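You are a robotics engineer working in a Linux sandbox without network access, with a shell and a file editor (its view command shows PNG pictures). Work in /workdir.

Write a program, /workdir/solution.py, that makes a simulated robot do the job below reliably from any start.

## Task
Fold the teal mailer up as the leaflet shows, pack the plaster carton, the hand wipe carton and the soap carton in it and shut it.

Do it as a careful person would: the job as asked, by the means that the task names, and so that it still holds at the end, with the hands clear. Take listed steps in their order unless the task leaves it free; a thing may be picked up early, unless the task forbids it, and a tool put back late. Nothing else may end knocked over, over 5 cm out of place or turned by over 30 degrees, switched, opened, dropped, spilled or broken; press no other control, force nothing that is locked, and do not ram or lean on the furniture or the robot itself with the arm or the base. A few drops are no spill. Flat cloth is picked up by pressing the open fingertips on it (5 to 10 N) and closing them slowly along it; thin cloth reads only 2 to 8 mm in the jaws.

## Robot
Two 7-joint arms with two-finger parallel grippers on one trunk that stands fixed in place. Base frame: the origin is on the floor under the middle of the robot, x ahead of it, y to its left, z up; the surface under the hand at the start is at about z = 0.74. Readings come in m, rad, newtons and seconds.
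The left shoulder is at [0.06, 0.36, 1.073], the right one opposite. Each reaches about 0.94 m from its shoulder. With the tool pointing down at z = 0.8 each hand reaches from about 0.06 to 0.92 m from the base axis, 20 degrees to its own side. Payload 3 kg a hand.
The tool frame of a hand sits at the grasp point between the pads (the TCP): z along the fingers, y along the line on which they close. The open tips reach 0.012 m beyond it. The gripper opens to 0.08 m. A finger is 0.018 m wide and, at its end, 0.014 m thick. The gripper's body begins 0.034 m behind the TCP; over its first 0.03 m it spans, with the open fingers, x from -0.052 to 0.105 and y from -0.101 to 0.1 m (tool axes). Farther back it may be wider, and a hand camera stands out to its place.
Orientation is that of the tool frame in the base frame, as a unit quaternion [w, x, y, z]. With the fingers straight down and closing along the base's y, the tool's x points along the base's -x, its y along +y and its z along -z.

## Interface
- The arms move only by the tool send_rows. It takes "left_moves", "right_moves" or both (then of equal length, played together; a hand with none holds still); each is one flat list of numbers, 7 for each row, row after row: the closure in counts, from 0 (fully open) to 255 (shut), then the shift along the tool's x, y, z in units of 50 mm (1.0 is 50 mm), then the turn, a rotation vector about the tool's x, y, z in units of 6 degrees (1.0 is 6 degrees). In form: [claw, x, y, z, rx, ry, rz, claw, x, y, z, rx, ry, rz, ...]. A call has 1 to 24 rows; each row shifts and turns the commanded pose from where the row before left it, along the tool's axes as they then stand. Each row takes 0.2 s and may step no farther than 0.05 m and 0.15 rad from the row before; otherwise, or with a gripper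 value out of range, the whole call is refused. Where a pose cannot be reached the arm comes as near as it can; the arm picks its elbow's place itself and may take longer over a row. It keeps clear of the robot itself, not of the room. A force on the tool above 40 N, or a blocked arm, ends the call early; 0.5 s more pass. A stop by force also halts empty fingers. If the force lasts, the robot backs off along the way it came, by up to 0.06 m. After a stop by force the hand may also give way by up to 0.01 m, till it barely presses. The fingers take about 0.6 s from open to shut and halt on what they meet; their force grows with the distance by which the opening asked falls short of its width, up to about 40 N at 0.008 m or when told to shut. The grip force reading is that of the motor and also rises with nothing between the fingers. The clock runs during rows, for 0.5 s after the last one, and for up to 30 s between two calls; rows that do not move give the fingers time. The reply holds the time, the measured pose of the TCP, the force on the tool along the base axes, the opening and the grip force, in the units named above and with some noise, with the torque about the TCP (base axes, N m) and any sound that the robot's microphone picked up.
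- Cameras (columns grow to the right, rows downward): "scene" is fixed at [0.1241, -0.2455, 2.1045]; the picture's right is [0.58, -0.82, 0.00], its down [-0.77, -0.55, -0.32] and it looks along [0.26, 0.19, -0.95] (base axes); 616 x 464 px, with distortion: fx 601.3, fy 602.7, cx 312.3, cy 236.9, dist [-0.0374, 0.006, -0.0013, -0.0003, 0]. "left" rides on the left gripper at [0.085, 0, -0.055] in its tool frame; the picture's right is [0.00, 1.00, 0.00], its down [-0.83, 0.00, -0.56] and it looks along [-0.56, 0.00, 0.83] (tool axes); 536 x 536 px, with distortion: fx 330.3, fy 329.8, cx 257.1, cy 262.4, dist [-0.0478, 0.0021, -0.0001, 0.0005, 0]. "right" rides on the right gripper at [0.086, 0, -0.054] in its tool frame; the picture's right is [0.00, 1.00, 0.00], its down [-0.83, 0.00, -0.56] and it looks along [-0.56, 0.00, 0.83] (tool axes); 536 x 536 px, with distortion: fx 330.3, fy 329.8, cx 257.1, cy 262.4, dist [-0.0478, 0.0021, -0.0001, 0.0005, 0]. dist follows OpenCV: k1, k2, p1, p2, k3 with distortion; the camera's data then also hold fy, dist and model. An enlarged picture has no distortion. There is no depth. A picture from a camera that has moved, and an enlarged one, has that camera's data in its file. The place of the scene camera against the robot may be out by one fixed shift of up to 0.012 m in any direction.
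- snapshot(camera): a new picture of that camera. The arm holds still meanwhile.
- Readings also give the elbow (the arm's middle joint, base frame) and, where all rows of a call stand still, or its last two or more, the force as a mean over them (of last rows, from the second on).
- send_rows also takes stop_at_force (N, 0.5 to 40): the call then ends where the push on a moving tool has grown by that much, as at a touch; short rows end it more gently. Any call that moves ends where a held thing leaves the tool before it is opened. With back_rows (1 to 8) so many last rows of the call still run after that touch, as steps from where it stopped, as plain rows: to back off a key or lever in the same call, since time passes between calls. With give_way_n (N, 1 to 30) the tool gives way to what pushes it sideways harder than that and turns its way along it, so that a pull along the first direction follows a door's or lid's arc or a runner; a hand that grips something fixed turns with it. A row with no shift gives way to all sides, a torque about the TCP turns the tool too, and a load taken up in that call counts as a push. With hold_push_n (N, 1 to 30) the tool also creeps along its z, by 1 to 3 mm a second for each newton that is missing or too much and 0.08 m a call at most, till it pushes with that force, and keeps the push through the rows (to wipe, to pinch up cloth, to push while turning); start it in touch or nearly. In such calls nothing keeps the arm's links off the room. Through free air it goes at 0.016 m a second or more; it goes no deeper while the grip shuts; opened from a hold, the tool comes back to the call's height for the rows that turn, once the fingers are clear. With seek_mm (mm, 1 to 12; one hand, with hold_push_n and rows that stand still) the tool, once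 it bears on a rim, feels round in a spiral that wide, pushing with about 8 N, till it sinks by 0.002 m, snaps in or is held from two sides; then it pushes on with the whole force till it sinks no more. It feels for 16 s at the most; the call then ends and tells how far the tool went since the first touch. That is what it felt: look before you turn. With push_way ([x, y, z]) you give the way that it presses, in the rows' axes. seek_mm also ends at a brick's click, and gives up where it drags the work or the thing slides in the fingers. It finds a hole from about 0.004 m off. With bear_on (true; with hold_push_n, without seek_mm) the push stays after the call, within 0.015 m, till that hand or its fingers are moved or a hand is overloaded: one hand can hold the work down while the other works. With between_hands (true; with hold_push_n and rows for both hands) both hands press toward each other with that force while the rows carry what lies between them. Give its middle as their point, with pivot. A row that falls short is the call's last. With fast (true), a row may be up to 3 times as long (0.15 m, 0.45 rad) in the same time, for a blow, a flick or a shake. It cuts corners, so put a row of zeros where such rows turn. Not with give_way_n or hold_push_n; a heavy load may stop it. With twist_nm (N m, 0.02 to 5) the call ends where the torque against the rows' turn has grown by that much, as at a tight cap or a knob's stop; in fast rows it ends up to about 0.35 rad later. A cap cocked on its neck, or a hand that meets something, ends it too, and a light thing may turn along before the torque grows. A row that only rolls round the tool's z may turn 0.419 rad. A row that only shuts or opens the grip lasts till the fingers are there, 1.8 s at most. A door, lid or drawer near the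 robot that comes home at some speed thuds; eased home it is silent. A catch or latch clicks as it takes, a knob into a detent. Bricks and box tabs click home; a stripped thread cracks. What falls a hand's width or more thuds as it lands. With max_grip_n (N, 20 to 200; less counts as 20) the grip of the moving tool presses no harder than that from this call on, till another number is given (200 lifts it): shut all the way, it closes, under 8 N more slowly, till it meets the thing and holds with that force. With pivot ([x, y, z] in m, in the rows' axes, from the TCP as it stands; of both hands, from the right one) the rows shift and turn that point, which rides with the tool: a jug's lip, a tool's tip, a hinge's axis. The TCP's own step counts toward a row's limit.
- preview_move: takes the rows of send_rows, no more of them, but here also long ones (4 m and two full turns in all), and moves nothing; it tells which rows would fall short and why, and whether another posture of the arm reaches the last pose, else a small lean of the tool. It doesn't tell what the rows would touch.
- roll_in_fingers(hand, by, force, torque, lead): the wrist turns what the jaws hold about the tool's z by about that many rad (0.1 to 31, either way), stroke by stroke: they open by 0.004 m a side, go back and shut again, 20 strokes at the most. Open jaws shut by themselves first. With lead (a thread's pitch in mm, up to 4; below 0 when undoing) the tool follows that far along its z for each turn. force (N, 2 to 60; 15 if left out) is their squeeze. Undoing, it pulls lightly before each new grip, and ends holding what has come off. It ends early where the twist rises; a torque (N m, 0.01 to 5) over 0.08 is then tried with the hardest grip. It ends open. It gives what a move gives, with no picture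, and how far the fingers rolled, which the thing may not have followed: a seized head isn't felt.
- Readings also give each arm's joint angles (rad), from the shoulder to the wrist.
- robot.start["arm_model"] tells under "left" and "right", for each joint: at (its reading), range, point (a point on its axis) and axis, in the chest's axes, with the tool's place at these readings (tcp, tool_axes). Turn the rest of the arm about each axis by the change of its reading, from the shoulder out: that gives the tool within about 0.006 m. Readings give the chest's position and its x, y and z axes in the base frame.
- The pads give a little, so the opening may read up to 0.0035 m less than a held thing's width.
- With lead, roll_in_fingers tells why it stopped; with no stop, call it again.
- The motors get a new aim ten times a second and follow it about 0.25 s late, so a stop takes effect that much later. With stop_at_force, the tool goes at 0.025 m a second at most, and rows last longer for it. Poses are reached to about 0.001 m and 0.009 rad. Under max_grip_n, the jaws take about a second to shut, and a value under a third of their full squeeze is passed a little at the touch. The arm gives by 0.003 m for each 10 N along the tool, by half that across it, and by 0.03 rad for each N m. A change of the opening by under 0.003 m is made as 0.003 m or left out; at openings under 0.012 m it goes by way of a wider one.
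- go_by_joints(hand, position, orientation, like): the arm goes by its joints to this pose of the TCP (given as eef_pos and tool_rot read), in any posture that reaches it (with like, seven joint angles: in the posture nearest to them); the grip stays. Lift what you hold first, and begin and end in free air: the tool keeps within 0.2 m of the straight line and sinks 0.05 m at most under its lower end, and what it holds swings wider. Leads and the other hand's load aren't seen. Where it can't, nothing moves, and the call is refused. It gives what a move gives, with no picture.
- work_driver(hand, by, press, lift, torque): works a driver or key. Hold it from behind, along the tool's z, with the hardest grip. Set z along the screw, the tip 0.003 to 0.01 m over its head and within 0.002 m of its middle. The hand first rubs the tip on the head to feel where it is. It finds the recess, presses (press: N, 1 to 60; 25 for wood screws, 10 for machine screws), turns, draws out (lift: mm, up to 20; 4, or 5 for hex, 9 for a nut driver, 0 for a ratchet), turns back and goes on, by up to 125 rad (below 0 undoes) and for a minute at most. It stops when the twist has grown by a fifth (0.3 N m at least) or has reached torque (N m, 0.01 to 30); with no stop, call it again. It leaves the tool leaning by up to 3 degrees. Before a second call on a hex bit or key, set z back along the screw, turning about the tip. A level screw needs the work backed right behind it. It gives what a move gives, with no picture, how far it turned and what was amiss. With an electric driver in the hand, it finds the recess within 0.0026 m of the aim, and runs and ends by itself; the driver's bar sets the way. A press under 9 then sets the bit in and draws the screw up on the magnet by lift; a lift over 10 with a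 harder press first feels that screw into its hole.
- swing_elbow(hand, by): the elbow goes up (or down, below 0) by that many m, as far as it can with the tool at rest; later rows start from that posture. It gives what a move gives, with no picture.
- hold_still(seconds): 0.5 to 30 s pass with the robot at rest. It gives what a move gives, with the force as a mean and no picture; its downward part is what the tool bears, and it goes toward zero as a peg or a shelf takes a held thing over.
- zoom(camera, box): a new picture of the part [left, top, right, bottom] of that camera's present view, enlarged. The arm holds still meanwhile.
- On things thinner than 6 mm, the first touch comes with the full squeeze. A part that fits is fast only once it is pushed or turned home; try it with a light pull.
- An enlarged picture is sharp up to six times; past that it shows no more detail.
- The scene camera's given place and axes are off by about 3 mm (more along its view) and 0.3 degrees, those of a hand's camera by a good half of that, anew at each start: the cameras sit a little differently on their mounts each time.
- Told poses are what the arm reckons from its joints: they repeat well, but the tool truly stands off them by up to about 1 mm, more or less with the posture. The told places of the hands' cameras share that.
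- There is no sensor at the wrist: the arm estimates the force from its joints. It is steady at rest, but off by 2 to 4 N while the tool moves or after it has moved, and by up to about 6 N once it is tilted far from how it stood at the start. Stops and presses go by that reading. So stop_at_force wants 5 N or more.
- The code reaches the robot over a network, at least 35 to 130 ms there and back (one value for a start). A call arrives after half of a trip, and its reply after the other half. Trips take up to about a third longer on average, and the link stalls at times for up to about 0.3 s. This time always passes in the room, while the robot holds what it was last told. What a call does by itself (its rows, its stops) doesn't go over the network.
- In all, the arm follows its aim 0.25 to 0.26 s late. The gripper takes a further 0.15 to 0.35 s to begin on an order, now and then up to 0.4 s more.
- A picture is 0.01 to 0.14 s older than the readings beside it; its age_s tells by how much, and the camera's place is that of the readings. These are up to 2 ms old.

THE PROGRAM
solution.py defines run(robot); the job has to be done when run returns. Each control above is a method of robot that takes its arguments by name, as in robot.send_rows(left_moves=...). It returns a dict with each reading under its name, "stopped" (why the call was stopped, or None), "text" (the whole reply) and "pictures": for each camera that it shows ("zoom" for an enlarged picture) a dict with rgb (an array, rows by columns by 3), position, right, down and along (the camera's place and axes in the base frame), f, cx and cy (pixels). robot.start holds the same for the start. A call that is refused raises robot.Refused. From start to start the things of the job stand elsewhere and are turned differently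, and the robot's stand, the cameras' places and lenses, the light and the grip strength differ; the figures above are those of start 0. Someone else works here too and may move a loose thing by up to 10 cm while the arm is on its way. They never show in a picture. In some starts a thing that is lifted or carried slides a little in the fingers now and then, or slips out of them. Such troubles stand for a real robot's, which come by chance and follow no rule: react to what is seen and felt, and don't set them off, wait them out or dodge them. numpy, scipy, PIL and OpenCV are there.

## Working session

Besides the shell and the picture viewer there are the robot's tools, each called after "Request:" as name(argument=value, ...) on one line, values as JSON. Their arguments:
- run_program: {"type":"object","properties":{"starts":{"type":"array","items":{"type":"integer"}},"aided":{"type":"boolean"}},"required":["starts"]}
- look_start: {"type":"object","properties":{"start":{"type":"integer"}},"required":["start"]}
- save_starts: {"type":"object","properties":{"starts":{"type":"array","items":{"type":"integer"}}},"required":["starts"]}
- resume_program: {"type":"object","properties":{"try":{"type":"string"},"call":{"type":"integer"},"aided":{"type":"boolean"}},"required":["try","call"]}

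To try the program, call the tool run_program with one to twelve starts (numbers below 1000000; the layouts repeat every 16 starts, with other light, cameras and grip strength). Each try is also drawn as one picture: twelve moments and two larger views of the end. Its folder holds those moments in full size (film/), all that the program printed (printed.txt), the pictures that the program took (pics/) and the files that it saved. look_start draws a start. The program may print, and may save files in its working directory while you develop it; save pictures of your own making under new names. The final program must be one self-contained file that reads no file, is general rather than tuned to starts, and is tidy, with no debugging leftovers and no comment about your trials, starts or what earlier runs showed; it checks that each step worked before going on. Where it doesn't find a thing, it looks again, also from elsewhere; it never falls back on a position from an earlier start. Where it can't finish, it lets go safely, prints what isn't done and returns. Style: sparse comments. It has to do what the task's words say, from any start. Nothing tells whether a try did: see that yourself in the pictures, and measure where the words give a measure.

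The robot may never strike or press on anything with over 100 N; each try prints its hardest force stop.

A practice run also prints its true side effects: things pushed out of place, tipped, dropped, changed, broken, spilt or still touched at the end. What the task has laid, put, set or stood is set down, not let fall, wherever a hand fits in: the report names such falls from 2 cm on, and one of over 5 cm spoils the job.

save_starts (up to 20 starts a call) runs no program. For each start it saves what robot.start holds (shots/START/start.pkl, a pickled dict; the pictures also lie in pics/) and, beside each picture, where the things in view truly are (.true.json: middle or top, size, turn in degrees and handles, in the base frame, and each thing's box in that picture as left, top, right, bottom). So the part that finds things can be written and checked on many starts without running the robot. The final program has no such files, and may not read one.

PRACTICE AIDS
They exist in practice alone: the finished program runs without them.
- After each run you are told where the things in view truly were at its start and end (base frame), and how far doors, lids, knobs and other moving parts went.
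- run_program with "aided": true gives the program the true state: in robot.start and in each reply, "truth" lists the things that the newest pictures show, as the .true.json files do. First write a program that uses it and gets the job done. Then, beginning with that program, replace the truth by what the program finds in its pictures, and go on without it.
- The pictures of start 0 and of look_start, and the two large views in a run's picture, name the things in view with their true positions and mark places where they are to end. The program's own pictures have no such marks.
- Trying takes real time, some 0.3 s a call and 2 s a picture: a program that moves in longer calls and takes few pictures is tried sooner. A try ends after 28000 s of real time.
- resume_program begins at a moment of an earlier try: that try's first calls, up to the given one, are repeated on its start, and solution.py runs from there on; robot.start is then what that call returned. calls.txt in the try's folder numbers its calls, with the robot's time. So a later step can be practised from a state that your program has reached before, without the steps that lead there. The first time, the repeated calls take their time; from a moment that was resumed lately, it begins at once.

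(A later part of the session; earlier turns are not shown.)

Request:
run_program(starts=[9001,9002,9003,9004,9005,9006,9007,9008,9009,9010,9011,9012])

```text
start 9001: the program ran to its end; ended at 855 s after 422 calls; force stops 0; side effects: none; picture: runs/106_start9001/film.png
truly, at the start (base frame, m): teal mailer middle [0.554, 0.095, 0.741], turned 179.0 degrees; plaster carton middle [0.367, -0.261, 0.748], turned -8.0 degrees; teal mailer inside top [0.554, 0.091, 0.743], turned 179.0 degrees; hand wipe carton middle [0.59, -0.272, 0.748], turned 105.0 degrees; soap carton middle [0.417, 0.295, 0.748], turned 47.0 degrees; teal mailer tuck flap middle [0.55, -0.162, 0.741], turned to -0.0 degrees (shut 90.0, open 0.0); teal mailer right front ear middle [0.432, 0.184, 0.741], turned to -0.0 degrees (shut 90.0, open 0.0); teal mailer front wall middle [0.555, 0.183, 0.741], turned to 0.0 degrees (shut 90.0, open 0.0); teal mailer lid middle [0.551, -0.079, 0.741], turned to -0.0 degrees (shut 90.0, open 0.0); teal mailer right lid wing middle [0.44, -0.079, 0.741], turned to 0.0 degrees (shut 90.0, open 0.0); teal mailer right outer wall middle [0.424, 0.097, 0.741], turned to -0.0 degrees (shut 90.0, open 0.0); teal mailer left lid wing middle [0.662, -0.082, 0.741], turned to 0.0 degrees (shut 90.0, open 0.0); teal mailer right wall top middle [0.391, 0.098, 0.741], turned to 0.0 degrees (shut 90.0, open 0.0); teal mailer right inner wall middle [0.36, 0.098, 0.741], turned to 0.0 degrees (shut 90.0, open 0.0); teal mailer left front ear middle [0.679, 0.18, 0.741], turned to -0.0 degrees (shut 90.0, open 0.0); teal mailer back wall middle [0.552, 0.007, 0.741], turned to -0.0 degrees (shut 90.0, open 0.0)
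truly, at the end (base frame, m): teal mailer middle [0.511, -0.034, 0.741], turned -19.0 degrees; teal mailer left wall top middle [0.418, -0.003, 0.8], turned to 90.4 degrees (shut 90.0, open 0.0); teal mailer lid middle [0.511, -0.034, 0.798], turned to 90.5 degrees (shut 90.0, open 0.0); teal mailer front wall middle [0.492, -0.091, 0.77], turned to 89.3 degrees (shut 90.0, open 0.0); teal mailer tuck flap middle [0.493, -0.088, 0.771], turned to 89.1 degrees (shut 90.0, open 0.0); teal mailer back wall middle [0.53, 0.021, 0.771], turned to 91.1 degrees (shut 90.0, open 0.0); teal mailer right wall top middle [0.603, -0.066, 0.8], turned to 88.2 degrees (shut 90.0, open 0.0); teal mailer left back ear middle [0.429, 0.028, 0.769], turned to 89.5 degrees (shut 90.0, open 0.0); teal mailer left lid wing middle [0.427, -0.006, 0.777], turned to 91.9 degrees (shut 90.0, open 0.0); teal mailer left inner wall middle [0.422, -0.004, 0.771], turned to 88.9 degrees (shut 90.0, open 0.0); teal mailer left outer wall middle [0.415, -0.002, 0.771], turned to 89.5 degrees (shut 90.0, open 0.0); teal mailer right lid wing middle [0.595, -0.063, 0.777], turned to 91.2 degrees (shut 90.0, open 0.0); teal mailer right inner wall middle [0.6, -0.065, 0.771], turned to 91.1 degrees (shut 90.0, open 0.0); teal mailer right outer wall middle [0.606, -0.067, 0.771], turned to 89.5 degrees (shut 90.0, open 0.0); mailer leaflet middle [0.871, -0.017, 0.873], turned -92.0 degrees
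truly, parts that move: teal mailer tuck flap turns from 90 (shut) to 0 (open) degrees: -0 at the start, -0 to 116.4 on the way, 89.1 at the end; teal mailer right front ear turns from 90 (shut) to 0 (open) degrees: -0 at the start, -28.2 to 151.2 on the way, 89.5 at the end; teal mailer front wall turns from 90 (shut) to 0 (open) degrees: 0 at the start, 0 to 147 on the way, 89.3 at the end; teal mailer lid turns from 90 (shut) to 0 (open) degrees: -0 at the start, -46 to 90.5 on the way, 90.5 at the end; teal mailer right lid wing turns from 90 (shut) to 0 (open) degrees: 0 at the start, 0 to 154.5 on the way, 91.2 at the end; teal mailer right outer wall turns from 90 (shut) to 0 (open) degrees: -0 at the start, -0 to 90.4 on the way, 89.5 at the end; teal mailer left lid wing turns from 90 (shut) to 0 (open) degrees: 0 at the start, 0 to 155.7 on the way, 91.9 at the end; teal mailer right wall top turns from 90 (shut) to 0 (open) degrees: 0 at the start, -0.1 to 90 on the way, 88.2 at the end
done

start 9002: the program ran to its end; ended at 834 s after 418 calls; force stops 0; side effects: none; picture: runs/106_start9002/film.png
truly, at the start (base frame, m): teal mailer middle [0.51, 0.03, 0.741], turned -59.0 degrees; plaster carton middle [0.722, -0.199, 0.748], turned -153.0 degrees; teal mailer inside top [0.514, 0.032, 0.743], turned -59.0 degrees; hand wipe carton middle [0.451, -0.237, 0.748], turned -57.0 degrees; soap carton middle [0.539, 0.354, 0.748], turned -158.0 degrees; teal mailer right front ear middle [0.499, -0.121, 0.741], turned to -0.0 degrees (shut 90.0, open 0.0); teal mailer left back ear middle [0.521, 0.181, 0.741], turned to 0.0 degrees (shut 90.0, open 0.0); teal mailer left lid wing middle [0.604, 0.215, 0.741], turned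 to 0.0 degrees (shut 90.0, open 0.0); teal mailer back wall middle [0.586, 0.075, 0.741], turned to -0.0 degrees (shut 90.0, open 0.0); teal mailer left outer wall middle [0.444, 0.142, 0.741], turned to -0.0 degrees (shut 90.0, open 0.0); teal mailer right inner wall middle [0.61, -0.137, 0.741], turned to 0.0 degrees (shut 90.0, open 0.0); teal mailer right wall top middle [0.593, -0.109, 0.741], turned to 0.0 degrees (shut 90.0, open 0.0); teal mailer lid middle [0.66, 0.119, 0.741], turned to -0.0 degrees (shut 90.0, open 0.0); teal mailer left wall top middle [0.427, 0.169, 0.741], turned to 0.0 degrees (shut 90.0, open 0.0); teal mailer right outer wall middle [0.577, -0.082, 0.741], turned to -0.0 degrees (shut 90.0, open 0.0); teal mailer left inner wall middle [0.411, 0.197, 0.741], turned to 0.0 degrees (shut 90.0, open 0.0)
truly, at the end (base frame, m): teal mailer middle [0.513, -0.03, 0.741], turned -18.0 degrees; teal mailer left wall top middle [0.42, 0.001, 0.8], turned to 89.8 degrees (shut 90.0, open 0.0); teal mailer lid middle [0.513, -0.029, 0.798], turned to 90.1 degrees (shut 90.0, open 0.0); teal mailer tuck flap middle [0.495, -0.083, 0.771], turned to 89.5 degrees (shut 90.0, open 0.0); teal mailer front wall middle [0.495, -0.086, 0.77], turned to 89.2 degrees (shut 90.0, open 0.0); teal mailer back wall middle [0.531, 0.026, 0.771], turned to 91.1 degrees (shut 90.0, open 0.0); teal mailer left back ear middle [0.43, 0.031, 0.769], turned to 89.5 degrees (shut 90.0, open 0.0); teal mailer right wall top middle [0.606, -0.06, 0.8], turned to 88.0 degrees (shut 90.0, open 0.0); teal mailer left lid wing middle [0.428, -0.002, 0.777], turned to 91.2 degrees (shut 90.0, open 0.0); teal mailer left inner wall middle [0.424, -0.001, 0.771], turned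 to 89.5 degrees (shut 90.0, open 0.0); teal mailer left outer wall middle [0.417, 0.002, 0.771], turned to 89.5 degrees (shut 90.0, open 0.0); teal mailer right inner wall middle [0.602, -0.059, 0.771], turned to 91.3 degrees (shut 90.0, open 0.0); teal mailer right outer wall middle [0.609, -0.061, 0.771], turned to 89.5 degrees (shut 90.0, open 0.0)
truly, parts that move: teal mailer right front ear turns from 90 (shut) to 0 (open) degrees: -0 at the start, -28.5 to 150.6 on the way, 89.5 at the end; teal mailer left back ear turns from 90 (shut) to 0 (open) degrees: 0 at the start, 0 to 146.9 on the way, 89.5 at the end; teal mailer left lid wing turns from 90 (shut) to 0 (open) degrees: 0 at the start, 0 to 154.7 on the way, 91.2 at the end; teal mailer back wall turns from 90 (shut) to 0 (open) degrees: -0 at the start, -0.2 to 131.5 on the way, 91.1 at the end; teal mailer left outer wall turns from 90 (shut) to 0 (open) degrees: -0 at the start, -0 to 90.3 on the way, 89.5 at the end; teal mailer right inner wall turns from 90 (shut) to 0 (open) degrees: 0 at the start, 0 to 111.2 on the way, 91.3 at the end; teal mailer right wall top turns from 90 (shut) to 0 (open) degrees: 0 at the start, -0.1 to 90.6 on the way, 88 at the end; teal mailer lid turns from 90 (shut) to 0 (open) degrees: -0 at the start, -45 to 90.1 on the way, 90.1 at the end
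done

start 9003: the program ran to its end; ended at 832 s after 425 calls; force stops 2, the hardest at 40 N; side effects: none; picture: runs/106_start9003/film.png
truly, at the start (base frame, m): teal mailer middle [0.522, 0.083, 0.741], turned -87.0 degrees; plaster carton middle [0.392, -0.173, 0.748], turned -124.0 degrees; teal mailer inside top [0.526, 0.083, 0.743], turned -87.0 degrees; hand wipe carton middle [0.565, -0.211, 0.748], turned 16.0 degrees; soap carton middle [0.399, 0.323, 0.748], turned 144.0 degrees; teal mailer left back ear middle [0.601, 0.211, 0.741], turned to 0.0 degrees (shut 90.0, open 0.0); teal mailer left lid wing middle [0.691, 0.203, 0.741], turned to 0.0 degrees (shut 90.0, open 0.0); teal mailer right inner wall middle [0.533, -0.111, 0.741], turned to 0.0 degrees (shut 90.0, open 0.0); teal mailer right wall top middle [0.531, -0.079, 0.741], turned to 0.0 degrees (shut 90.0, open 0.0); teal mailer left inner wall middle [0.511, 0.277, 0.741], turned to 0.0 degrees (shut 90.0, open 0.0); teal mailer left wall top middle [0.512, 0.245, 0.741], turned to 0.0 degrees (shut 90.0, open 0.0); teal mailer left outer wall middle [0.514, 0.213, 0.741], turned to -0.0 degrees (shut 90.0, open 0.0); teal mailer right outer wall middle [0.529, -0.047, 0.741], turned to -0.0 degrees (shut 90.0, open 0.0); teal mailer right back ear middle [0.615, -0.036, 0.741], turned to 0.0 degrees (shut 90.0, open 0.0); teal mailer right front ear middle [0.442, -0.045, 0.741], turned to -0.0 degrees (shut 90.0, open 0.0); teal mailer back wall middle [0.61, 0.088, 0.741], turned to -0.0 degrees (shut 90.0, open 0.0)
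truly, at the end (base frame, m): teal mailer middle [0.509, -0.029, 0.741], turned -19.0 degrees; teal mailer left wall top middle [0.417, 0.002, 0.8], turned to 90.2 degrees (shut 90.0, open 0.0); teal mailer lid middle [0.509, -0.029, 0.798], turned to 90.6 degrees (shut 90.0, open 0.0); teal mailer front wall middle [0.49, -0.085, 0.77], turned to 89.2 degrees (shut 90.0, open 0.0); teal mailer tuck flap middle [0.491, -0.082, 0.77], turned to 89.0 degrees (shut 90.0, open 0.0); teal mailer right wall top middle [0.602, -0.061, 0.8], turned to 89.2 degrees (shut 90.0, open 0.0); teal mailer back wall middle [0.528, 0.026, 0.771], turned to 91.1 degrees (shut 90.0, open 0.0); teal mailer left back ear middle [0.427, 0.033, 0.769], turned to 89.5 degrees (shut 90.0, open 0.0); teal mailer left lid wing middle [0.425, -0.001, 0.776], turned to 92.3 degrees (shut 90.0, open 0.0); teal mailer left inner wall middle [0.42, 0.001, 0.771], turned to 89.1 degrees (shut 90.0, open 0.0); teal mailer left outer wall middle [0.414, 0.004, 0.771], turned to 89.5 degrees (shut 90.0, open 0.0); teal mailer right lid wing middle [0.593, -0.058, 0.776], turned to 91.4 degrees (shut 90.0, open 0.0); teal mailer right inner wall middle [0.598, -0.059, 0.771], turned to 90.1 degrees (shut 90.0, open 0.0); teal mailer right outer wall middle [0.605, -0.062, 0.771], turned to 89.5 degrees (shut 90.0, open 0.0)
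truly, parts that move: teal mailer left back ear turns from 90 (shut) to 0 (open) degrees: 0 at the start, 0 to 148 on the way, 89.5 at the end; teal mailer left lid wing turns from 90 (shut) to 0 (open) degrees: 0 at the start, 0 to 156.2 on the way, 92.3 at the end; teal mailer right inner wall turns from 90 (shut) to 0 (open) degrees: 0 at the start, 0 to 110 on the way, 90.1 at the end; teal mailer right wall top turns from 90 (shut) to 0 (open) degrees: 0 at the start, -0.1 to 92.3 on the way, 89.2 at the end; teal mailer left inner wall turns from 90 (shut) to 0 (open) degrees: 0 at the start, 0 to 107.9 on the way, 89.1 at the end; teal mailer left wall top turns from 90 (shut) to 0 (open) degrees: 0 at the start, -0.1 to 99.2 on the way, 90.2 at the end; teal mailer left outer wall turns from 90 (shut) to 0 (open) degrees: -0 at the start, -0 to 90.4 on the way, 89.5 at the end; teal mailer right outer wall turns from 90 (shut) to 0 (open) degrees: -0 at the start, -0 to 90.4 on the way, 89.5 at the end
setting the hand wipe carton aside: the hand wipe carton is not where it was seen
setting the hand wipe carton aside: the hand wipe carton is not where it was seen
setting the hand wipe carton aside: the hand wipe carton is not where it was seen
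done

start 9004: the program ran to its end; ended at 848 s after 416 calls; force stops 0; side effects: none; picture: runs/106_start9004/film.png
truly, at the start (base frame, m): teal mailer middle [0.569, 0.09, 0.741], turned -17.0 degrees; plaster carton middle [0.465, -0.186, 0.748], turned -11.0 degrees; teal mailer inside top [0.57, 0.094, 0.743], turned -17.0 degrees; hand wipe carton middle [0.658, -0.238, 0.748], turned -52.0 degrees; soap carton middle [0.441, 0.366, 0.748], turned 22.0 degrees; teal mailer lid middle [0.619, 0.257, 0.741], turned to -0.0 degrees (shut 90.0, open 0.0); teal mailer back wall middle [0.594, 0.174, 0.741], turned to -0.0 degrees (shut 90.0, open 0.0); teal mailer right front ear middle [0.662, -0.029, 0.741], turned to -0.0 degrees (shut 90.0, open 0.0); teal mailer left lid wing middle [0.514, 0.29, 0.741], turned to 0.0 degrees (shut 90.0, open 0.0); teal mailer left back ear middle [0.476, 0.208, 0.741], turned to 0.0 degrees (shut 90.0, open 0.0); teal mailer tuck flap middle [0.643, 0.336, 0.741], turned to -0.0 degrees (shut 90.0, open 0.0); teal mailer front wall middle [0.544, 0.006, 0.741], turned to 0.0 degrees (shut 90.0, open 0.0); teal mailer right lid wing middle [0.726, 0.226, 0.741], turned to 0.0 degrees (shut 90.0, open 0.0); teal mailer right back ear middle [0.712, 0.137, 0.741], turned to 0.0 degrees (shut 90.0, open 0.0); teal mailer left outer wall middle [0.445, 0.127, 0.741], turned to -0.0 degrees (shut 90.0, open 0.0); teal mailer left wall top middle [0.414, 0.137, 0.741], turned to 0.0 degrees (shut 90.0, open 0.0)
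truly, at the end (base frame, m): teal mailer middle [0.509, -0.032, 0.741], turned -19.0 degrees; teal mailer left wall top middle [0.417, 0.001, 0.8], turned to 88.1 degrees (shut 90.0, open 0.0); teal mailer lid middle [0.509, -0.032, 0.797], turned to 91.0 degrees (shut 90.0, open 0.0); teal mailer front wall middle [0.49, -0.088, 0.77], turned to 89.3 degrees (shut 90.0, open 0.0); teal mailer tuck flap middle [0.491, -0.085, 0.77], turned to 88.6 degrees (shut 90.0, open 0.0); teal mailer back wall middle [0.529, 0.023, 0.771], turned to 91.1 degrees (shut 90.0, open 0.0); teal mailer right wall top middle [0.601, -0.064, 0.8], turned to 87.9 degrees (shut 90.0, open 0.0); teal mailer left back ear middle [0.428, 0.031, 0.769], turned to 89.5 degrees (shut 90.0, open 0.0); teal mailer left lid wing middle [0.426, -0.002, 0.776], turned to 92.7 degrees (shut 90.0, open 0.0); teal mailer left inner wall middle [0.421, -0.001, 0.771], turned to 91.2 degrees (shut 90.0, open 0.0); teal mailer left outer wall middle [0.414, 0.002, 0.771], turned to 89.5 degrees (shut 90.0, open 0.0); teal mailer right lid wing middle [0.593, -0.061, 0.776], turned to 92.8 degrees (shut 90.0, open 0.0); teal mailer right inner wall middle [0.598, -0.063, 0.771], turned to 91.4 degrees (shut 90.0, open 0.0); teal mailer right outer wall middle [0.605, -0.066, 0.771], turned to 89.5 degrees (shut 90.0, open 0.0)
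truly, parts that move: teal mailer lid turns from 90 (shut) to 0 (open) degrees: -0 at the start, -46.5 to 91 on the way, 91 at the end; teal mailer back wall turns from 90 (shut) to 0 (open) degrees: -0 at the start, -0.3 to 132.5 on the way, 91.1 at the end; teal mailer right front ear turns from 90 (shut) to 0 (open) degrees: -0 at the start, -27.9 to 151.4 on the way, 89.5 at the end; teal mailer left lid wing turns from 90 (shut) to 0 (open) degrees: 0 at the start, 0 to 157.4 on the way, 92.7 at the end; teal mailer left back ear turns from 90 (shut) to 0 (open) degrees: 0 at the start, 0 to 150.4 on the way, 89.5 at the end; teal mailer tuck flap turns from 90 (shut) to 0 (open) degrees: -0 at the start, -0 to 118.3 on the way, 88.6 at the end; teal mailer front wall turns from 90 (shut) to 0 (open) degrees: 0 at the start, 0 to 146.9 on the way, 89.3 at the end; teal mailer right lid wing turns from 90 (shut) to 0 (open) degrees: 0 at the start, 0 to 157.1 on the way, 92.8 at the end
packing the plaster carton: the plaster carton is no longer held
done

start 9005: the program ran to its end; ended at 868 s after 441 calls; force stops 1, the hardest at 40 N; side effects: none; picture: runs/106_start9005/film.png
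truly, at the start (base frame, m): teal mailer middle [0.502, -0.188, 0.741], turned -4.0 degrees; plaster carton middle [0.44, -0.409, 0.748], turned 51.0 degrees; teal mailer inside top [0.502, -0.184, 0.743], turned -4.0 degrees; hand wipe carton middle [0.551, -0.38, 0.748], turned -34.0 degrees; soap carton middle [0.475, 0.256, 0.748], turned -96.0 degrees; teal mailer front wall middle [0.496, -0.276, 0.741], turned to 0.0 degrees (shut 90.0, open 0.0); teal mailer left front ear middle [0.373, -0.266, 0.741], turned to -0.0 degrees (shut 90.0, open 0.0); teal mailer left lid wing middle [0.403, -0.006, 0.741], turned to 0.0 degrees (shut 90.0, open 0.0); teal mailer tuck flap middle [0.519, 0.069, 0.741], turned to -0.0 degrees (shut 90.0, open 0.0); teal mailer lid middle [0.513, -0.014, 0.741], turned to -0.0 degrees (shut 90.0, open 0.0); teal mailer right front ear middle [0.62, -0.283, 0.741], turned to -0.0 degrees (shut 90.0, open 0.0); teal mailer left back ear middle [0.384, -0.093, 0.741], turned to 0.0 degrees (shut 90.0, open 0.0); teal mailer back wall middle [0.508, -0.1, 0.741], turned to -0.0 degrees (shut 90.0, open 0.0); teal mailer left outer wall middle [0.372, -0.18, 0.741], turned to -0.0 degrees (shut 90.0, open 0.0); teal mailer left wall top middle [0.34, -0.177, 0.741], turned to -0.0 degrees (shut 90.0, open 0.0); teal mailer left inner wall middle [0.308, -0.175, 0.741], turned to -0.0 degrees (shut 90.0, open 0.0)
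truly, at the end (base frame, m): teal mailer middle [0.512, -0.028, 0.741], turned -19.0 degrees; teal mailer left wall top middle [0.42, 0.003, 0.8], turned to 88.4 degrees (shut 90.0, open 0.0); teal mailer lid middle [0.512, -0.028, 0.797], turned to 91.1 degrees (shut 90.0, open 0.0); teal mailer front wall middle [0.493, -0.084, 0.77], turned to 89.3 degrees (shut 90.0, open 0.0); teal mailer tuck flap middle [0.494, -0.082, 0.77], turned to 88.5 degrees (shut 90.0, open 0.0); teal mailer back wall middle [0.531, 0.027, 0.771], turned to 91.1 degrees (shut 90.0, open 0.0); teal mailer right wall top middle [0.605, -0.06, 0.8], turned to 88.3 degrees (shut 90.0, open 0.0); teal mailer left back ear middle [0.43, 0.034, 0.769], turned to 89.5 degrees (shut 90.0, open 0.0); teal mailer left lid wing middle [0.428, 0.001, 0.776], turned to 91.1 degrees (shut 90.0, open 0.0); teal mailer left inner wall middle [0.423, 0.002, 0.771], turned to 90.9 degrees (shut 90.0, open 0.0); teal mailer left outer wall middle [0.417, 0.004, 0.771], turned to 89.5 degrees (shut 90.0, open 0.0); teal mailer right lid wing middle [0.596, -0.057, 0.776], turned to 92.2 degrees (shut 90.0, open 0.0); teal mailer right inner wall middle [0.601, -0.059, 0.771], turned to 91.0 degrees (shut 90.0, open 0.0); teal mailer right outer wall middle [0.608, -0.061, 0.771], turned to 89.5 degrees (shut 90.0, open 0.0)
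truly, parts that move: teal mailer front wall turns from 90 (shut) to 0 (open) degrees: 0 at the start, 0 to 148.5 on the way, 89.3 at the end; teal mailer left front ear turns from 90 (shut) to 0 (open) degrees: -0 at the start, -34.9 to 149.2 on the way, 89.5 at the end; teal mailer left lid wing turns from 90 (shut) to 0 (open) degrees: 0 at the start, 0 to 154.4 on the way, 91.1 at the end; teal mailer tuck flap turns from 90 (shut) to 0 (open) degrees: -0 at the start, -0 to 116.8 on the way, 88.5 at the end; teal mailer lid turns from 90 (shut) to 0 (open) degrees: -0 at the start, -45.3 to 91.1 on the way, 91.1 at the end; teal mailer right front ear turns from 90 (shut) to 0 (open) degrees: -0 at the start, -34.9 to 148.8 on the way, 89.5 at the end; teal mailer left back ear turns from 90 (shut) to 0 (open) degrees: 0 at the start, 0 to 147.9 on the way, 89.5 at the end; teal mailer back wall turns from 90 (shut) to 0 (open) degrees: -0 at the start, -0.3 to 131 on the way, 91.1 at the end
done

start 9006: the program ran to its end; ended at 797 s after 410 calls; force stops 0; side effects: none; picture: runs/106_start9006/film.png
truly, at the start (base frame, m): teal mailer middle [0.499, 0.003, 0.741], turned -126.0 degrees; plaster carton middle [0.698, -0.302, 0.748], turned -149.0 degrees; teal mailer inside top [0.502, 0.001, 0.743], turned -126.0 degrees; hand wipe carton middle [0.509, -0.394, 0.748], turned 152.0 degrees; soap carton middle [0.516, 0.302, 0.748], turned -92.0 degrees; teal mailer right lid wing middle [0.575, -0.19, 0.741], turned to 0.0 degrees (shut 90.0, open 0.0); teal mailer right back ear middle [0.496, -0.148, 0.741], turned to 0.0 degrees (shut 90.0, open 0.0); teal mailer right inner wall middle [0.384, -0.154, 0.741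], turned to 0.0 degrees (shut 90.0, open 0.0); teal mailer right wall top middle [0.403, -0.128, 0.741], turned to 0.0 degrees (shut 90.0, open 0.0); teal mailer right outer wall middle [0.422, -0.102, 0.741], turned to -0.0 degrees (shut 90.0, open 0.0); teal mailer left front ear middle [0.502, 0.154, 0.741], turned to -0.0 degrees (shut 90.0, open 0.0); teal mailer lid middle [0.639, -0.1, 0.741], turned to -0.0 degrees (shut 90.0, open 0.0); teal mailer left wall top middle [0.594, 0.134, 0.741], turned to 0.0 degrees (shut 90.0, open 0.0); teal mailer left inner wall middle [0.613, 0.16, 0.741], turned to 0.0 degrees (shut 90.0, open 0.0); teal mailer left outer wall middle [0.575, 0.108, 0.741], turned to -0.0 degrees (shut 90.0, open 0.0); teal mailer tuck flap middle [0.706, -0.149, 0.741], turned to -0.0 degrees (shut 90.0, open 0.0)
truly, at the end (base frame, m): teal mailer middle [0.51, -0.032, 0.741], turned -20.0 degrees; teal mailer left wall top middle [0.418, 0.001, 0.8], turned to 89.0 degrees (shut 90.0, open 0.0); teal mailer lid middle [0.51, -0.032, 0.797], turned to 91.1 degrees (shut 90.0, open 0.0); teal mailer front wall middle [0.49, -0.088, 0.77], turned to 89.2 degrees (shut 90.0, open 0.0); teal mailer tuck flap middle [0.491, -0.085, 0.769], turned to 88.4 degrees (shut 90.0, open 0.0); teal mailer right wall top middle [0.602, -0.065, 0.8], turned to 88.5 degrees (shut 90.0, open 0.0); teal mailer back wall middle [0.529, 0.023, 0.771], turned to 91.2 degrees (shut 90.0, open 0.0); teal mailer left back ear middle [0.428, 0.031, 0.769], turned to 89.5 degrees (shut 90.0, open 0.0); teal mailer left lid wing middle [0.426, -0.002, 0.776], turned to 91.7 degrees (shut 90.0, open 0.0); teal mailer left inner wall middle [0.421, -0.001, 0.771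], turned to 90.3 degrees (shut 90.0, open 0.0); teal mailer left outer wall middle [0.414, 0.002, 0.771], turned to 89.5 degrees (shut 90.0, open 0.0); teal mailer right lid wing middle [0.593, -0.062, 0.776], turned to 92.7 degrees (shut 90.0, open 0.0); teal mailer right inner wall middle [0.598, -0.064, 0.771], turned to 90.8 degrees (shut 90.0, open 0.0); teal mailer right outer wall middle [0.605, -0.066, 0.771], turned to 89.5 degrees (shut 90.0, open 0.0)
truly, parts that move: teal mailer right lid wing turns from 90 (shut) to 0 (open) degrees: 0 at the start, 0 to 157 on the way, 92.7 at the end; teal mailer right back ear turns from 90 (shut) to 0 (open) degrees: 0 at the start, 0 to 147 on the way, 89.5 at the end; teal mailer right inner wall turns from 90 (shut) to 0 (open) degrees: 0 at the start, 0 to 110.8 on the way, 90.8 at the end; teal mailer right wall top turns from 90 (shut) to 0 (open) degrees: 0 at the start, -0.1 to 93 on the way, 88.5 at the end; teal mailer right outer wall turns from 90 (shut) to 0 (open) degrees: -0 at the start, -0 to 90.4 on the way, 89.5 at the end; teal mailer left front ear turns from 90 (shut) to 0 (open) degrees: -0 at the start, -27.9 to 152.6 on the way, 89.5 at the end; teal mailer lid turns from 90 (shut) to 0 (open) degrees: -0 at the start, -46.4 to 91.1 on the way, 91.1 at the end; teal mailer left wall top turns from 90 (shut) to 0 (open) degrees: 0 at the start, -0.1 to 99.4 on the way, 89 at the end
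done

start 9007: the program ran to its end; ended at 808 s after 397 calls; force stops 0; side effects: none; picture: runs/106_start9007/film.png
truly, at the start (base frame, m): teal mailer middle [0.655, 0.027, 0.741], turned 85.0 degrees; plaster carton middle [0.376, -0.29, 0.748], turned -79.0 degrees; teal mailer inside top [0.651, 0.027, 0.743], turned 85.0 degrees; hand wipe carton middle [0.555, -0.274, 0.748], turned -132.0 degrees; soap carton middle [0.409, 0.231, 0.748], turned 110.0 degrees; teal mailer right back ear middle [0.581, 0.158, 0.741], turned to 0.0 degrees (shut 90.0, open 0.0); teal mailer right lid wing middle [0.491, 0.153, 0.741], turned to 0.0 degrees (shut 90.0, open 0.0); teal mailer back wall middle [0.568, 0.035, 0.741], turned to -0.0 degrees (shut 90.0, open 0.0); teal mailer left inner wall middle [0.638, -0.167, 0.741], turned to 0.0 degrees (shut 90.0, open 0.0); teal mailer right outer wall middle [0.667, 0.156, 0.741], turned to -0.0 degrees (shut 90.0, open 0.0); teal mailer right wall top middle [0.67, 0.188, 0.741], turned to 0.0 degrees (shut 90.0, open 0.0); teal mailer lid middle [0.482, 0.043, 0.741], turned to -0.0 degrees (shut 90.0, open 0.0); teal mailer right inner wall middle [0.673, 0.22, 0.741], turned to 0.0 degrees (shut 90.0, open 0.0); teal mailer left wall top middle [0.64, -0.135, 0.741], turned to 0.0 degrees (shut 90.0, open 0.0); teal mailer left back ear middle [0.558, -0.089, 0.741], turned to 0.0 degrees (shut 90.0, open 0.0); teal mailer left outer wall middle [0.643, -0.103, 0.741], turned to -0.0 degrees (shut 90.0, open 0.0)
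truly, at the end (base frame, m): teal mailer middle [0.507, -0.034, 0.741], turned -19.0 degrees; teal mailer left wall top middle [0.415, -0.002, 0.8], turned to 89.5 degrees (shut 90.0, open 0.0); teal mailer lid middle [0.508, -0.034, 0.799], turned to 89.2 degrees (shut 90.0, open 0.0); teal mailer tuck flap middle [0.489, -0.087, 0.773], turned to 90.4 degrees (shut 90.0, open 0.0); teal mailer front wall middle [0.488, -0.09, 0.77], turned to 89.2 degrees (shut 90.0, open 0.0); teal mailer right wall top middle [0.6, -0.067, 0.8], turned to 88.7 degrees (shut 90.0, open 0.0); teal mailer back wall middle [0.527, 0.021, 0.771], turned to 91.2 degrees (shut 90.0, open 0.0); teal mailer left back ear middle [0.426, 0.029, 0.769], turned to 89.5 degrees (shut 90.0, open 0.0); teal mailer left lid wing middle [0.423, -0.005, 0.778], turned to 91.3 degrees (shut 90.0, open 0.0); teal mailer left inner wall middle [0.419, -0.003, 0.771], turned to 89.8 degrees (shut 90.0, open 0.0); teal mailer left outer wall middle [0.412, -0.001, 0.771], turned to 89.5 degrees (shut 90.0, open 0.0); teal mailer right lid wing middle [0.591, -0.064, 0.778], turned to 92.3 degrees (shut 90.0, open 0.0); teal mailer right inner wall middle [0.596, -0.065, 0.771], turned to 90.6 degrees (shut 90.0, open 0.0); teal mailer right outer wall middle [0.603, -0.068, 0.771], turned to 89.5 degrees (shut 90.0, open 0.0)
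truly, parts that move: teal mailer right back ear turns from 90 (shut) to 0 (open) degrees: 0 at the start, 0 to 150.3 on the way, 89.5 at the end; teal mailer right lid wing turns from 90 (shut) to 0 (open) degrees: 0 at the start, 0 to 156.8 on the way, 92.3 at the end; teal mailer back wall turns from 90 (shut) to 0 (open) degrees: -0 at the start, -0.3 to 132.5 on the way, 91.2 at the end; teal mailer left inner wall turns from 90 (shut) to 0 (open) degrees: 0 at the start, 0 to 108.4 on the way, 89.8 at the end; teal mailer right outer wall turns from 90 (shut) to 0 (open) degrees: -0 at the start, -0 to 90.4 on the way, 89.5 at the end; teal mailer right wall top turns from 90 (shut) to 0 (open) degrees: 0 at the start, -0.1 to 91.9 on the way, 88.7 at the end; teal mailer lid turns from 90 (shut) to 0 (open) degrees: -0 at the start, -45.9 to 89.2 on the way, 89.2 at the end; teal mailer right inner wall turns from 90 (shut) to 0 (open) degrees: 0 at the start, 0 to 110.4 on the way, 90.6 at the end
done

start 9008: the program ran to its end; ended at 779 s after 395 calls; force stops 0; side effects: none; picture: runs/106_start9008/film.png
truly, at the start (base frame, m): teal mailer middle [0.519, -0.082, 0.741], turned 75.0 degrees; plaster carton middle [0.383, -0.421, 0.748], turned 111.0 degrees; teal mailer inside top [0.515, -0.081, 0.743], turned 75.0 degrees; hand wipe carton middle [0.496, -0.496, 0.748], turned 161.0 degrees; soap carton middle [0.415, 0.149, 0.748], turned 72.0 degrees; teal mailer right back ear middle [0.469, 0.06, 0.741], turned to 0.0 degrees (shut 90.0, open 0.0); teal mailer right outer wall middle [0.554, 0.043, 0.741], turned to -0.0 degrees (shut 90.0, open 0.0); teal mailer right wall top middle [0.562, 0.075, 0.741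], turned to 0.0 degrees (shut 90.0, open 0.0); teal mailer right inner wall middle [0.571, 0.105, 0.741], turned to 0.0 degrees (shut 90.0, open 0.0); teal mailer right lid wing middle [0.379, 0.072, 0.741], turned to 0.0 degrees (shut 90.0, open 0.0); teal mailer back wall middle [0.434, -0.058, 0.741], turned to -0.0 degrees (shut 90.0, open 0.0); teal mailer right front ear middle [0.636, 0.014, 0.741], turned to -0.0 degrees (shut 90.0, open 0.0); teal mailer lid middle [0.351, -0.035, 0.741], turned to -0.0 degrees (shut 90.0, open 0.0); teal mailer front wall middle [0.604, -0.105, 0.741], turned to 0.0 degrees (shut 90.0, open 0.0); teal mailer tuck flap middle [0.271, -0.013, 0.741], turned to -0.0 degrees (shut 90.0, open 0.0); teal mailer left back ear middle [0.403, -0.178, 0.741], turned to 0.0 degrees (shut 90.0, open 0.0)
truly, at the end (base frame, m): teal mailer middle [0.513, -0.032, 0.741], turned -20.0 degrees; teal mailer left wall top middle [0.421, 0.001, 0.8], turned to 88.8 degrees (shut 90.0, open 0.0); teal mailer lid middle [0.513, -0.031, 0.798], turned to 89.9 degrees (shut 90.0, open 0.0); teal mailer tuck flap middle [0.494, -0.085, 0.772], turned to 89.7 degrees (shut 90.0, open 0.0); teal mailer front wall middle [0.493, -0.088, 0.77], turned to 89.2 degrees (shut 90.0, open 0.0); teal mailer back wall middle [0.532, 0.023, 0.771], turned to 91.1 degrees (shut 90.0, open 0.0); teal mailer right wall top middle [0.605, -0.064, 0.8], turned to 89.6 degrees (shut 90.0, open 0.0); teal mailer left back ear middle [0.432, 0.031, 0.769], turned to 89.5 degrees (shut 90.0, open 0.0); teal mailer left lid wing middle [0.429, -0.003, 0.777], turned to 92.5 degrees (shut 90.0, open 0.0); teal mailer left inner wall middle [0.424, 0.0, 0.771],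 turned to 90.5 degrees (shut 90.0, open 0.0); teal mailer left outer wall middle [0.418, 0.002, 0.771], turned to 89.5 degrees (shut 90.0, open 0.0); teal mailer right lid wing middle [0.597, -0.062, 0.777], turned to 91.4 degrees (shut 90.0, open 0.0); teal mailer right inner wall middle [0.601, -0.063, 0.771], turned to 89.7 degrees (shut 90.0, open 0.0); teal mailer right outer wall middle [0.608, -0.066, 0.771], turned to 89.5 degrees (shut 90.0, open 0.0); folded staff t-shirt middle [0.538, 0.438, 0.769], turned -89.0 degrees; folded staff t-shirt middle [0.546, 0.441, 0.749], turned -91.0 degrees
truly, parts that move: teal mailer right back ear turns from 90 (shut) to 0 (open) degrees: 0 at the start, 0 to 146.4 on the way, 89.5 at the end; teal mailer right outer wall turns from 90 (shut) to 0 (open) degrees: -0 at the start, -0 to 90.4 on the way, 89.5 at the end; teal mailer right wall top turns from 90 (shut) to 0 (open) degrees: 0 at the start, -0.1 to 90.9 on the way, 89.6 at the end; teal mailer right inner wall turns from 90 (shut) to 0 (open) degrees: 0 at the start, 0 to 111.5 on the way, 89.7 at the end; teal mailer right lid wing turns from 90 (shut) to 0 (open) degrees: 0 at the start, 0 to 154.8 on the way, 91.4 at the end; teal mailer back wall turns from 90 (shut) to 0 (open) degrees: -0 at the start, -0.3 to 131.9 on the way, 91.1 at the end; teal mailer right front ear turns from 90 (shut) to 0 (open) degrees: -0 at the start, -31.3 to 152.1 on the way, 89.5 at the end; teal mailer lid turns from 90 (shut) to 0 (open) degrees: -0 at the start, -46.3 to 89.9 on the way, 89.9 at the end
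done

start 9009: the program ran to its end; ended at 830 s after 405 calls; force stops 0; side effects: none; picture: runs/106_start9009/film.png
truly, at the start (base frame, m): teal mailer middle [0.543, -0.048, 0.741], turned 116.0 degrees; plaster carton middle [0.426, -0.449, 0.748], turned -25.0 degrees; teal mailer inside top [0.539, -0.05, 0.743], turned 116.0 degrees; hand wipe carton middle [0.558, -0.341, 0.748], turned 172.0 degrees; soap carton middle [0.393, 0.213, 0.748], turned -142.0 degrees; teal mailer right outer wall middle [0.487, 0.069, 0.741], turned to -0.0 degrees (shut 90.0, open 0.0); teal mailer right wall top middle [0.473, 0.098, 0.741], turned to 0.0 degrees (shut 90.0, open 0.0); teal mailer right back ear middle [0.411, 0.026, 0.741], turned to 0.0 degrees (shut 90.0, open 0.0); teal mailer right inner wall middle [0.459, 0.127, 0.741], turned to 0.0 degrees (shut 90.0, open 0.0); teal mailer right front ear middle [0.568, 0.101, 0.741], turned to -0.0 degrees (shut 90.0, open 0.0); teal mailer back wall middle [0.464, -0.086, 0.741], turned to -0.0 degrees (shut 90.0, open 0.0); teal mailer front wall middle [0.622, -0.01, 0.741], turned to 0.0 degrees (shut 90.0, open 0.0); teal mailer right lid wing middle [0.337, -0.024, 0.741], turned to 0.0 degrees (shut 90.0, open 0.0); teal mailer lid middle [0.386, -0.124, 0.741], turned to -0.0 degrees (shut 90.0, open 0.0); teal mailer left outer wall middle [0.599, -0.165, 0.741], turned to -0.0 degrees (shut 90.0, open 0.0); teal mailer left back ear middle [0.519, -0.197, 0.741], turned to 0.0 degrees (shut 90.0, open 0.0)
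truly, at the end (base frame, m): teal mailer middle [0.508, -0.033, 0.741], turned -19.0 degrees; teal mailer left wall top middle [0.416, -0.001, 0.8], turned to 89.0 degrees (shut 90.0, open 0.0); teal mailer lid middle [0.509, -0.032, 0.797], turned to 91.2 degrees (shut 90.0, open 0.0); teal mailer front wall middle [0.489, -0.089, 0.77], turned to 89.3 degrees (shut 90.0, open 0.0); teal mailer tuck flap middle [0.49, -0.086, 0.769], turned to 88.3 degrees (shut 90.0, open 0.0); teal mailer back wall middle [0.527, 0.022, 0.771], turned to 91.1 degrees (shut 90.0, open 0.0); teal mailer right wall top middle [0.601, -0.064, 0.8], turned to 87.4 degrees (shut 90.0, open 0.0); teal mailer left back ear middle [0.427, 0.029, 0.769], turned to 89.5 degrees (shut 90.0, open 0.0); teal mailer left lid wing middle [0.425, -0.004, 0.776], turned to 93.0 degrees (shut 90.0, open 0.0); teal mailer left inner wall middle [0.42, -0.003, 0.771], turned to 90.3 degrees (shut 90.0, open 0.0); teal mailer left outer wall middle [0.413, 0.0, 0.771], turned to 89.5 degrees (shut 90.0, open 0.0); teal mailer right lid wing middle [0.593, -0.062, 0.776], turned to 90.6 degrees (shut 90.0, open 0.0); teal mailer right inner wall middle [0.597, -0.063, 0.771], turned to 91.8 degrees (shut 90.0, open 0.0); teal mailer right outer wall middle [0.604, -0.065, 0.771], turned to 89.5 degrees (shut 90.0, open 0.0); mailer leaflet middle [0.863, -0.039, 0.873], turned -92.0 degrees
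truly, parts that move: teal mailer right outer wall turns from 90 (shut) to 0 (open) degrees: -0 at the start, -0 to 90.2 on the way, 89.5 at the end; teal mailer right wall top turns from 90 (shut) to 0 (open) degrees: 0 at the start, -0.1 to 93.3 on the way, 87.4 at the end; teal mailer right back ear turns from 90 (shut) to 0 (open) degrees: 0 at the start, 0 to 148.5 on the way, 89.5 at the end; teal mailer right inner wall turns from 90 (shut) to 0 (open) degrees: 0 at the start, 0 to 110.6 on the way, 91.8 at the end; teal mailer right front ear turns from 90 (shut) to 0 (open) degrees: -0 at the start, -27.9 to 149.8 on the way, 89.5 at the end; teal mailer back wall turns from 90 (shut) to 0 (open) degrees: -0 at the start, -0.3 to 131.6 on the way, 91.1 at the end; teal mailer front wall turns from 90 (shut) to 0 (open) degrees: 0 at the start, 0 to 146.8 on the way, 89.3 at the end; teal mailer right lid wing turns from 90 (shut) to 0 (open) degrees: 0 at the start, 0 to 157.1 on the way, 90.6 at the end
done

start 9010: the program ran to its end; ended at 778 s after 396 calls; force stops 0; side effects: none; picture: runs/106_start9010/film.png
truly, at the start (base frame, m): teal mailer middle [0.531, -0.167, 0.741], turned 8.0 degrees; plaster carton middle [0.41, -0.396, 0.748], turned -55.0 degrees; teal mailer inside top [0.531, -0.163, 0.743], turned 8.0 degrees; hand wipe carton middle [0.604, -0.377, 0.748], turned -104.0 degrees; soap carton middle [0.355, 0.201, 0.748], turned 92.0 degrees; teal mailer left front ear middle [0.42, -0.269, 0.741], turned to -0.0 degrees (shut 90.0, open 0.0); teal mailer lid middle [0.508, 0.006, 0.741], turned to -0.0 degrees (shut 90.0, open 0.0); teal mailer tuck flap middle [0.497, 0.088, 0.741], turned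 to -0.0 degrees (shut 90.0, open 0.0); teal mailer right lid wing middle [0.618, 0.022, 0.741], turned to 0.0 degrees (shut 90.0, open 0.0); teal mailer back wall middle [0.52, -0.079, 0.741], turned to -0.0 degrees (shut 90.0, open 0.0); teal mailer left inner wall middle [0.339, -0.192, 0.741], turned to 0.0 degrees (shut 90.0, open 0.0); teal mailer left wall top middle [0.37, -0.188, 0.741], turned to 0.0 degrees (shut 90.0, open 0.0); teal mailer left outer wall middle [0.403, -0.184, 0.741], turned to -0.0 degrees (shut 90.0, open 0.0); teal mailer left lid wing middle [0.398, -0.007, 0.741], turned to 0.0 degrees (shut 90.0, open 0.0); teal mailer front wall middle [0.543, -0.254, 0.741], turned to 0.0 degrees (shut 90.0, open 0.0); teal mailer right back ear middle [0.642, -0.064, 0.741], turned to 0.0 degrees (shut 90.0, open 0.0)
truly, at the end (base frame, m): teal mailer middle [0.508, -0.033, 0.741], turned -19.0 degrees; teal mailer left wall top middle [0.416, -0.001, 0.8], turned to 89.6 degrees (shut 90.0, open 0.0); teal mailer lid middle [0.508, -0.032, 0.798], turned to 90.6 degrees (shut 90.0, open 0.0); teal mailer front wall middle [0.489, -0.089, 0.77], turned to 89.3 degrees (shut 90.0, open 0.0); teal mailer tuck flap middle [0.49, -0.086, 0.77], turned to 89.0 degrees (shut 90.0, open 0.0); teal mailer back wall middle [0.527, 0.023, 0.771], turned to 91.1 degrees (shut 90.0, open 0.0); teal mailer right wall top middle [0.6, -0.064, 0.8], turned to 88.5 degrees (shut 90.0, open 0.0); teal mailer left back ear middle [0.426, 0.03, 0.769], turned to 89.5 degrees (shut 90.0, open 0.0); teal mailer left lid wing middle [0.424, -0.004, 0.776], turned to 93.2 degrees (shut 90.0, open 0.0); teal mailer left inner wall middle [0.419, -0.002, 0.771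], turned to 89.7 degrees (shut 90.0, open 0.0); teal mailer left outer wall middle [0.412, 0.0, 0.771], turned to 89.5 degrees (shut 90.0, open 0.0); teal mailer right lid wing middle [0.592, -0.061, 0.776], turned to 91.4 degrees (shut 90.0, open 0.0); teal mailer right inner wall middle [0.597, -0.063, 0.771], turned to 90.8 degrees (shut 90.0, open 0.0); teal mailer right outer wall middle [0.604, -0.065, 0.771], turned to 89.5 degrees (shut 90.0, open 0.0); mailer leaflet middle [0.864, 0.028, 0.873], turned -88.0 degrees
truly, parts that move: teal mailer left front ear turns from 90 (shut) to 0 (open) degrees: -0 at the start, -28.3 to 150.8 on the way, 89.5 at the end; teal mailer lid turns from 90 (shut) to 0 (open) degrees: -0 at the start, -45 to 90.6 on the way, 90.6 at the end; teal mailer tuck flap turns from 90 (shut) to 0 (open) degrees: -0 at the start, -0 to 116.9 on the way, 89 at the end; teal mailer right lid wing turns from 90 (shut) to 0 (open) degrees: 0 at the start, 0 to 154.9 on the way, 91.4 at the end; teal mailer back wall turns from 90 (shut) to 0 (open) degrees: -0 at the start, -0.3 to 130.9 on the way, 91.1 at the end; teal mailer left inner wall turns from 90 (shut) to 0 (open) degrees: 0 at the start, 0 to 108.6 on the way, 89.7 at the end; teal mailer left wall top turns from 90 (shut) to 0 (open) degrees: 0 at the start, -0.1 to 99.3 on the way, 89.6 at the end; teal mailer left outer wall turns from 90 (shut) to 0 (open) degrees: -0 at the start, -0 to 90.4 on the way, 89.5 at the end
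done

start 9011: the program ran to its end; ended at 835 s after 416 calls; force stops 0; side effects: none; picture: runs/106_start9011/film.png
truly, at the start (base frame, m): teal mailer middle [0.466, -0.084, 0.741], turned -95.0 degrees; plaster carton middle [0.374, -0.377, 0.748], turned -62.0 degrees; teal mailer inside top [0.47, -0.084, 0.743], turned -95.0 degrees; hand wipe carton middle [0.607, -0.409, 0.748], turned 44.0 degrees; soap carton middle [0.61, 0.153, 0.748], turned -102.0 degrees; teal mailer left back ear middle [0.564, 0.031, 0.741], turned to 0.0 degrees (shut 90.0, open 0.0); teal mailer left lid wing middle [0.651, 0.01, 0.741], turned to 0.0 degrees (shut 90.0, open 0.0); teal mailer left outer wall middle [0.478, 0.046, 0.741], turned to -0.0 degrees (shut 90.0, open 0.0); teal mailer left wall top middle [0.481, 0.078, 0.741], turned to 0.0 degrees (shut 90.0, open 0.0); teal mailer back wall middle [0.554, -0.092, 0.741], turned to -0.0 degrees (shut 90.0, open 0.0); teal mailer left inner wall middle [0.484, 0.109, 0.741], turned to 0.0 degrees (shut 90.0, open 0.0); teal mailer lid middle [0.64, -0.1, 0.741], turned to -0.0 degrees (shut 90.0, open 0.0); teal mailer right inner wall middle [0.448, -0.277, 0.741], turned to 0.0 degrees (shut 90.0, open 0.0); teal mailer right wall top middle [0.451, -0.246, 0.741], turned to 0.0 degrees (shut 90.0, open 0.0); teal mailer left front ear middle [0.391, 0.047, 0.741], turned to -0.0 degrees (shut 90.0, open 0.0); teal mailer right outer wall middle [0.454, -0.213, 0.741], turned to -0.0 degrees (shut 90.0, open 0.0)
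truly, at the end (base frame, m): teal mailer middle [0.508, -0.031, 0.741], turned -19.0 degrees; teal mailer left wall top middle [0.416, 0.001, 0.8], turned to 89.3 degrees (shut 90.0, open 0.0); teal mailer lid middle [0.508, -0.031, 0.799], turned to 89.5 degrees (shut 90.0, open 0.0); teal mailer tuck flap middle [0.489, -0.085, 0.773], turned to 90.1 degrees (shut 90.0, open 0.0); teal mailer front wall middle [0.488, -0.087, 0.77], turned to 89.2 degrees (shut 90.0, open 0.0); teal mailer right wall top middle [0.6, -0.064, 0.8], turned to 87.8 degrees (shut 90.0, open 0.0); teal mailer back wall middle [0.527, 0.024, 0.771], turned to 91.2 degrees (shut 90.0, open 0.0); teal mailer left back ear middle [0.426, 0.031, 0.769], turned to 89.5 degrees (shut 90.0, open 0.0); teal mailer left lid wing middle [0.423, -0.002, 0.778], turned to 90.8 degrees (shut 90.0, open 0.0); teal mailer left inner wall middle [0.419, 0.0, 0.771], turned to 90.0 degrees (shut 90.0, open 0.0); teal mailer left outer wall middle [0.412, 0.002, 0.771], turned to 89.5 degrees (shut 90.0, open 0.0); teal mailer right lid wing middle [0.591, -0.061, 0.778], turned to 92.1 degrees (shut 90.0, open 0.0); teal mailer right inner wall middle [0.596, -0.062, 0.771], turned to 91.5 degrees (shut 90.0, open 0.0); teal mailer right outer wall middle [0.603, -0.065, 0.771], turned to 89.5 degrees (shut 90.0, open 0.0); mailer leaflet middle [0.881, 0.02, 0.873], turned -86.0 degrees
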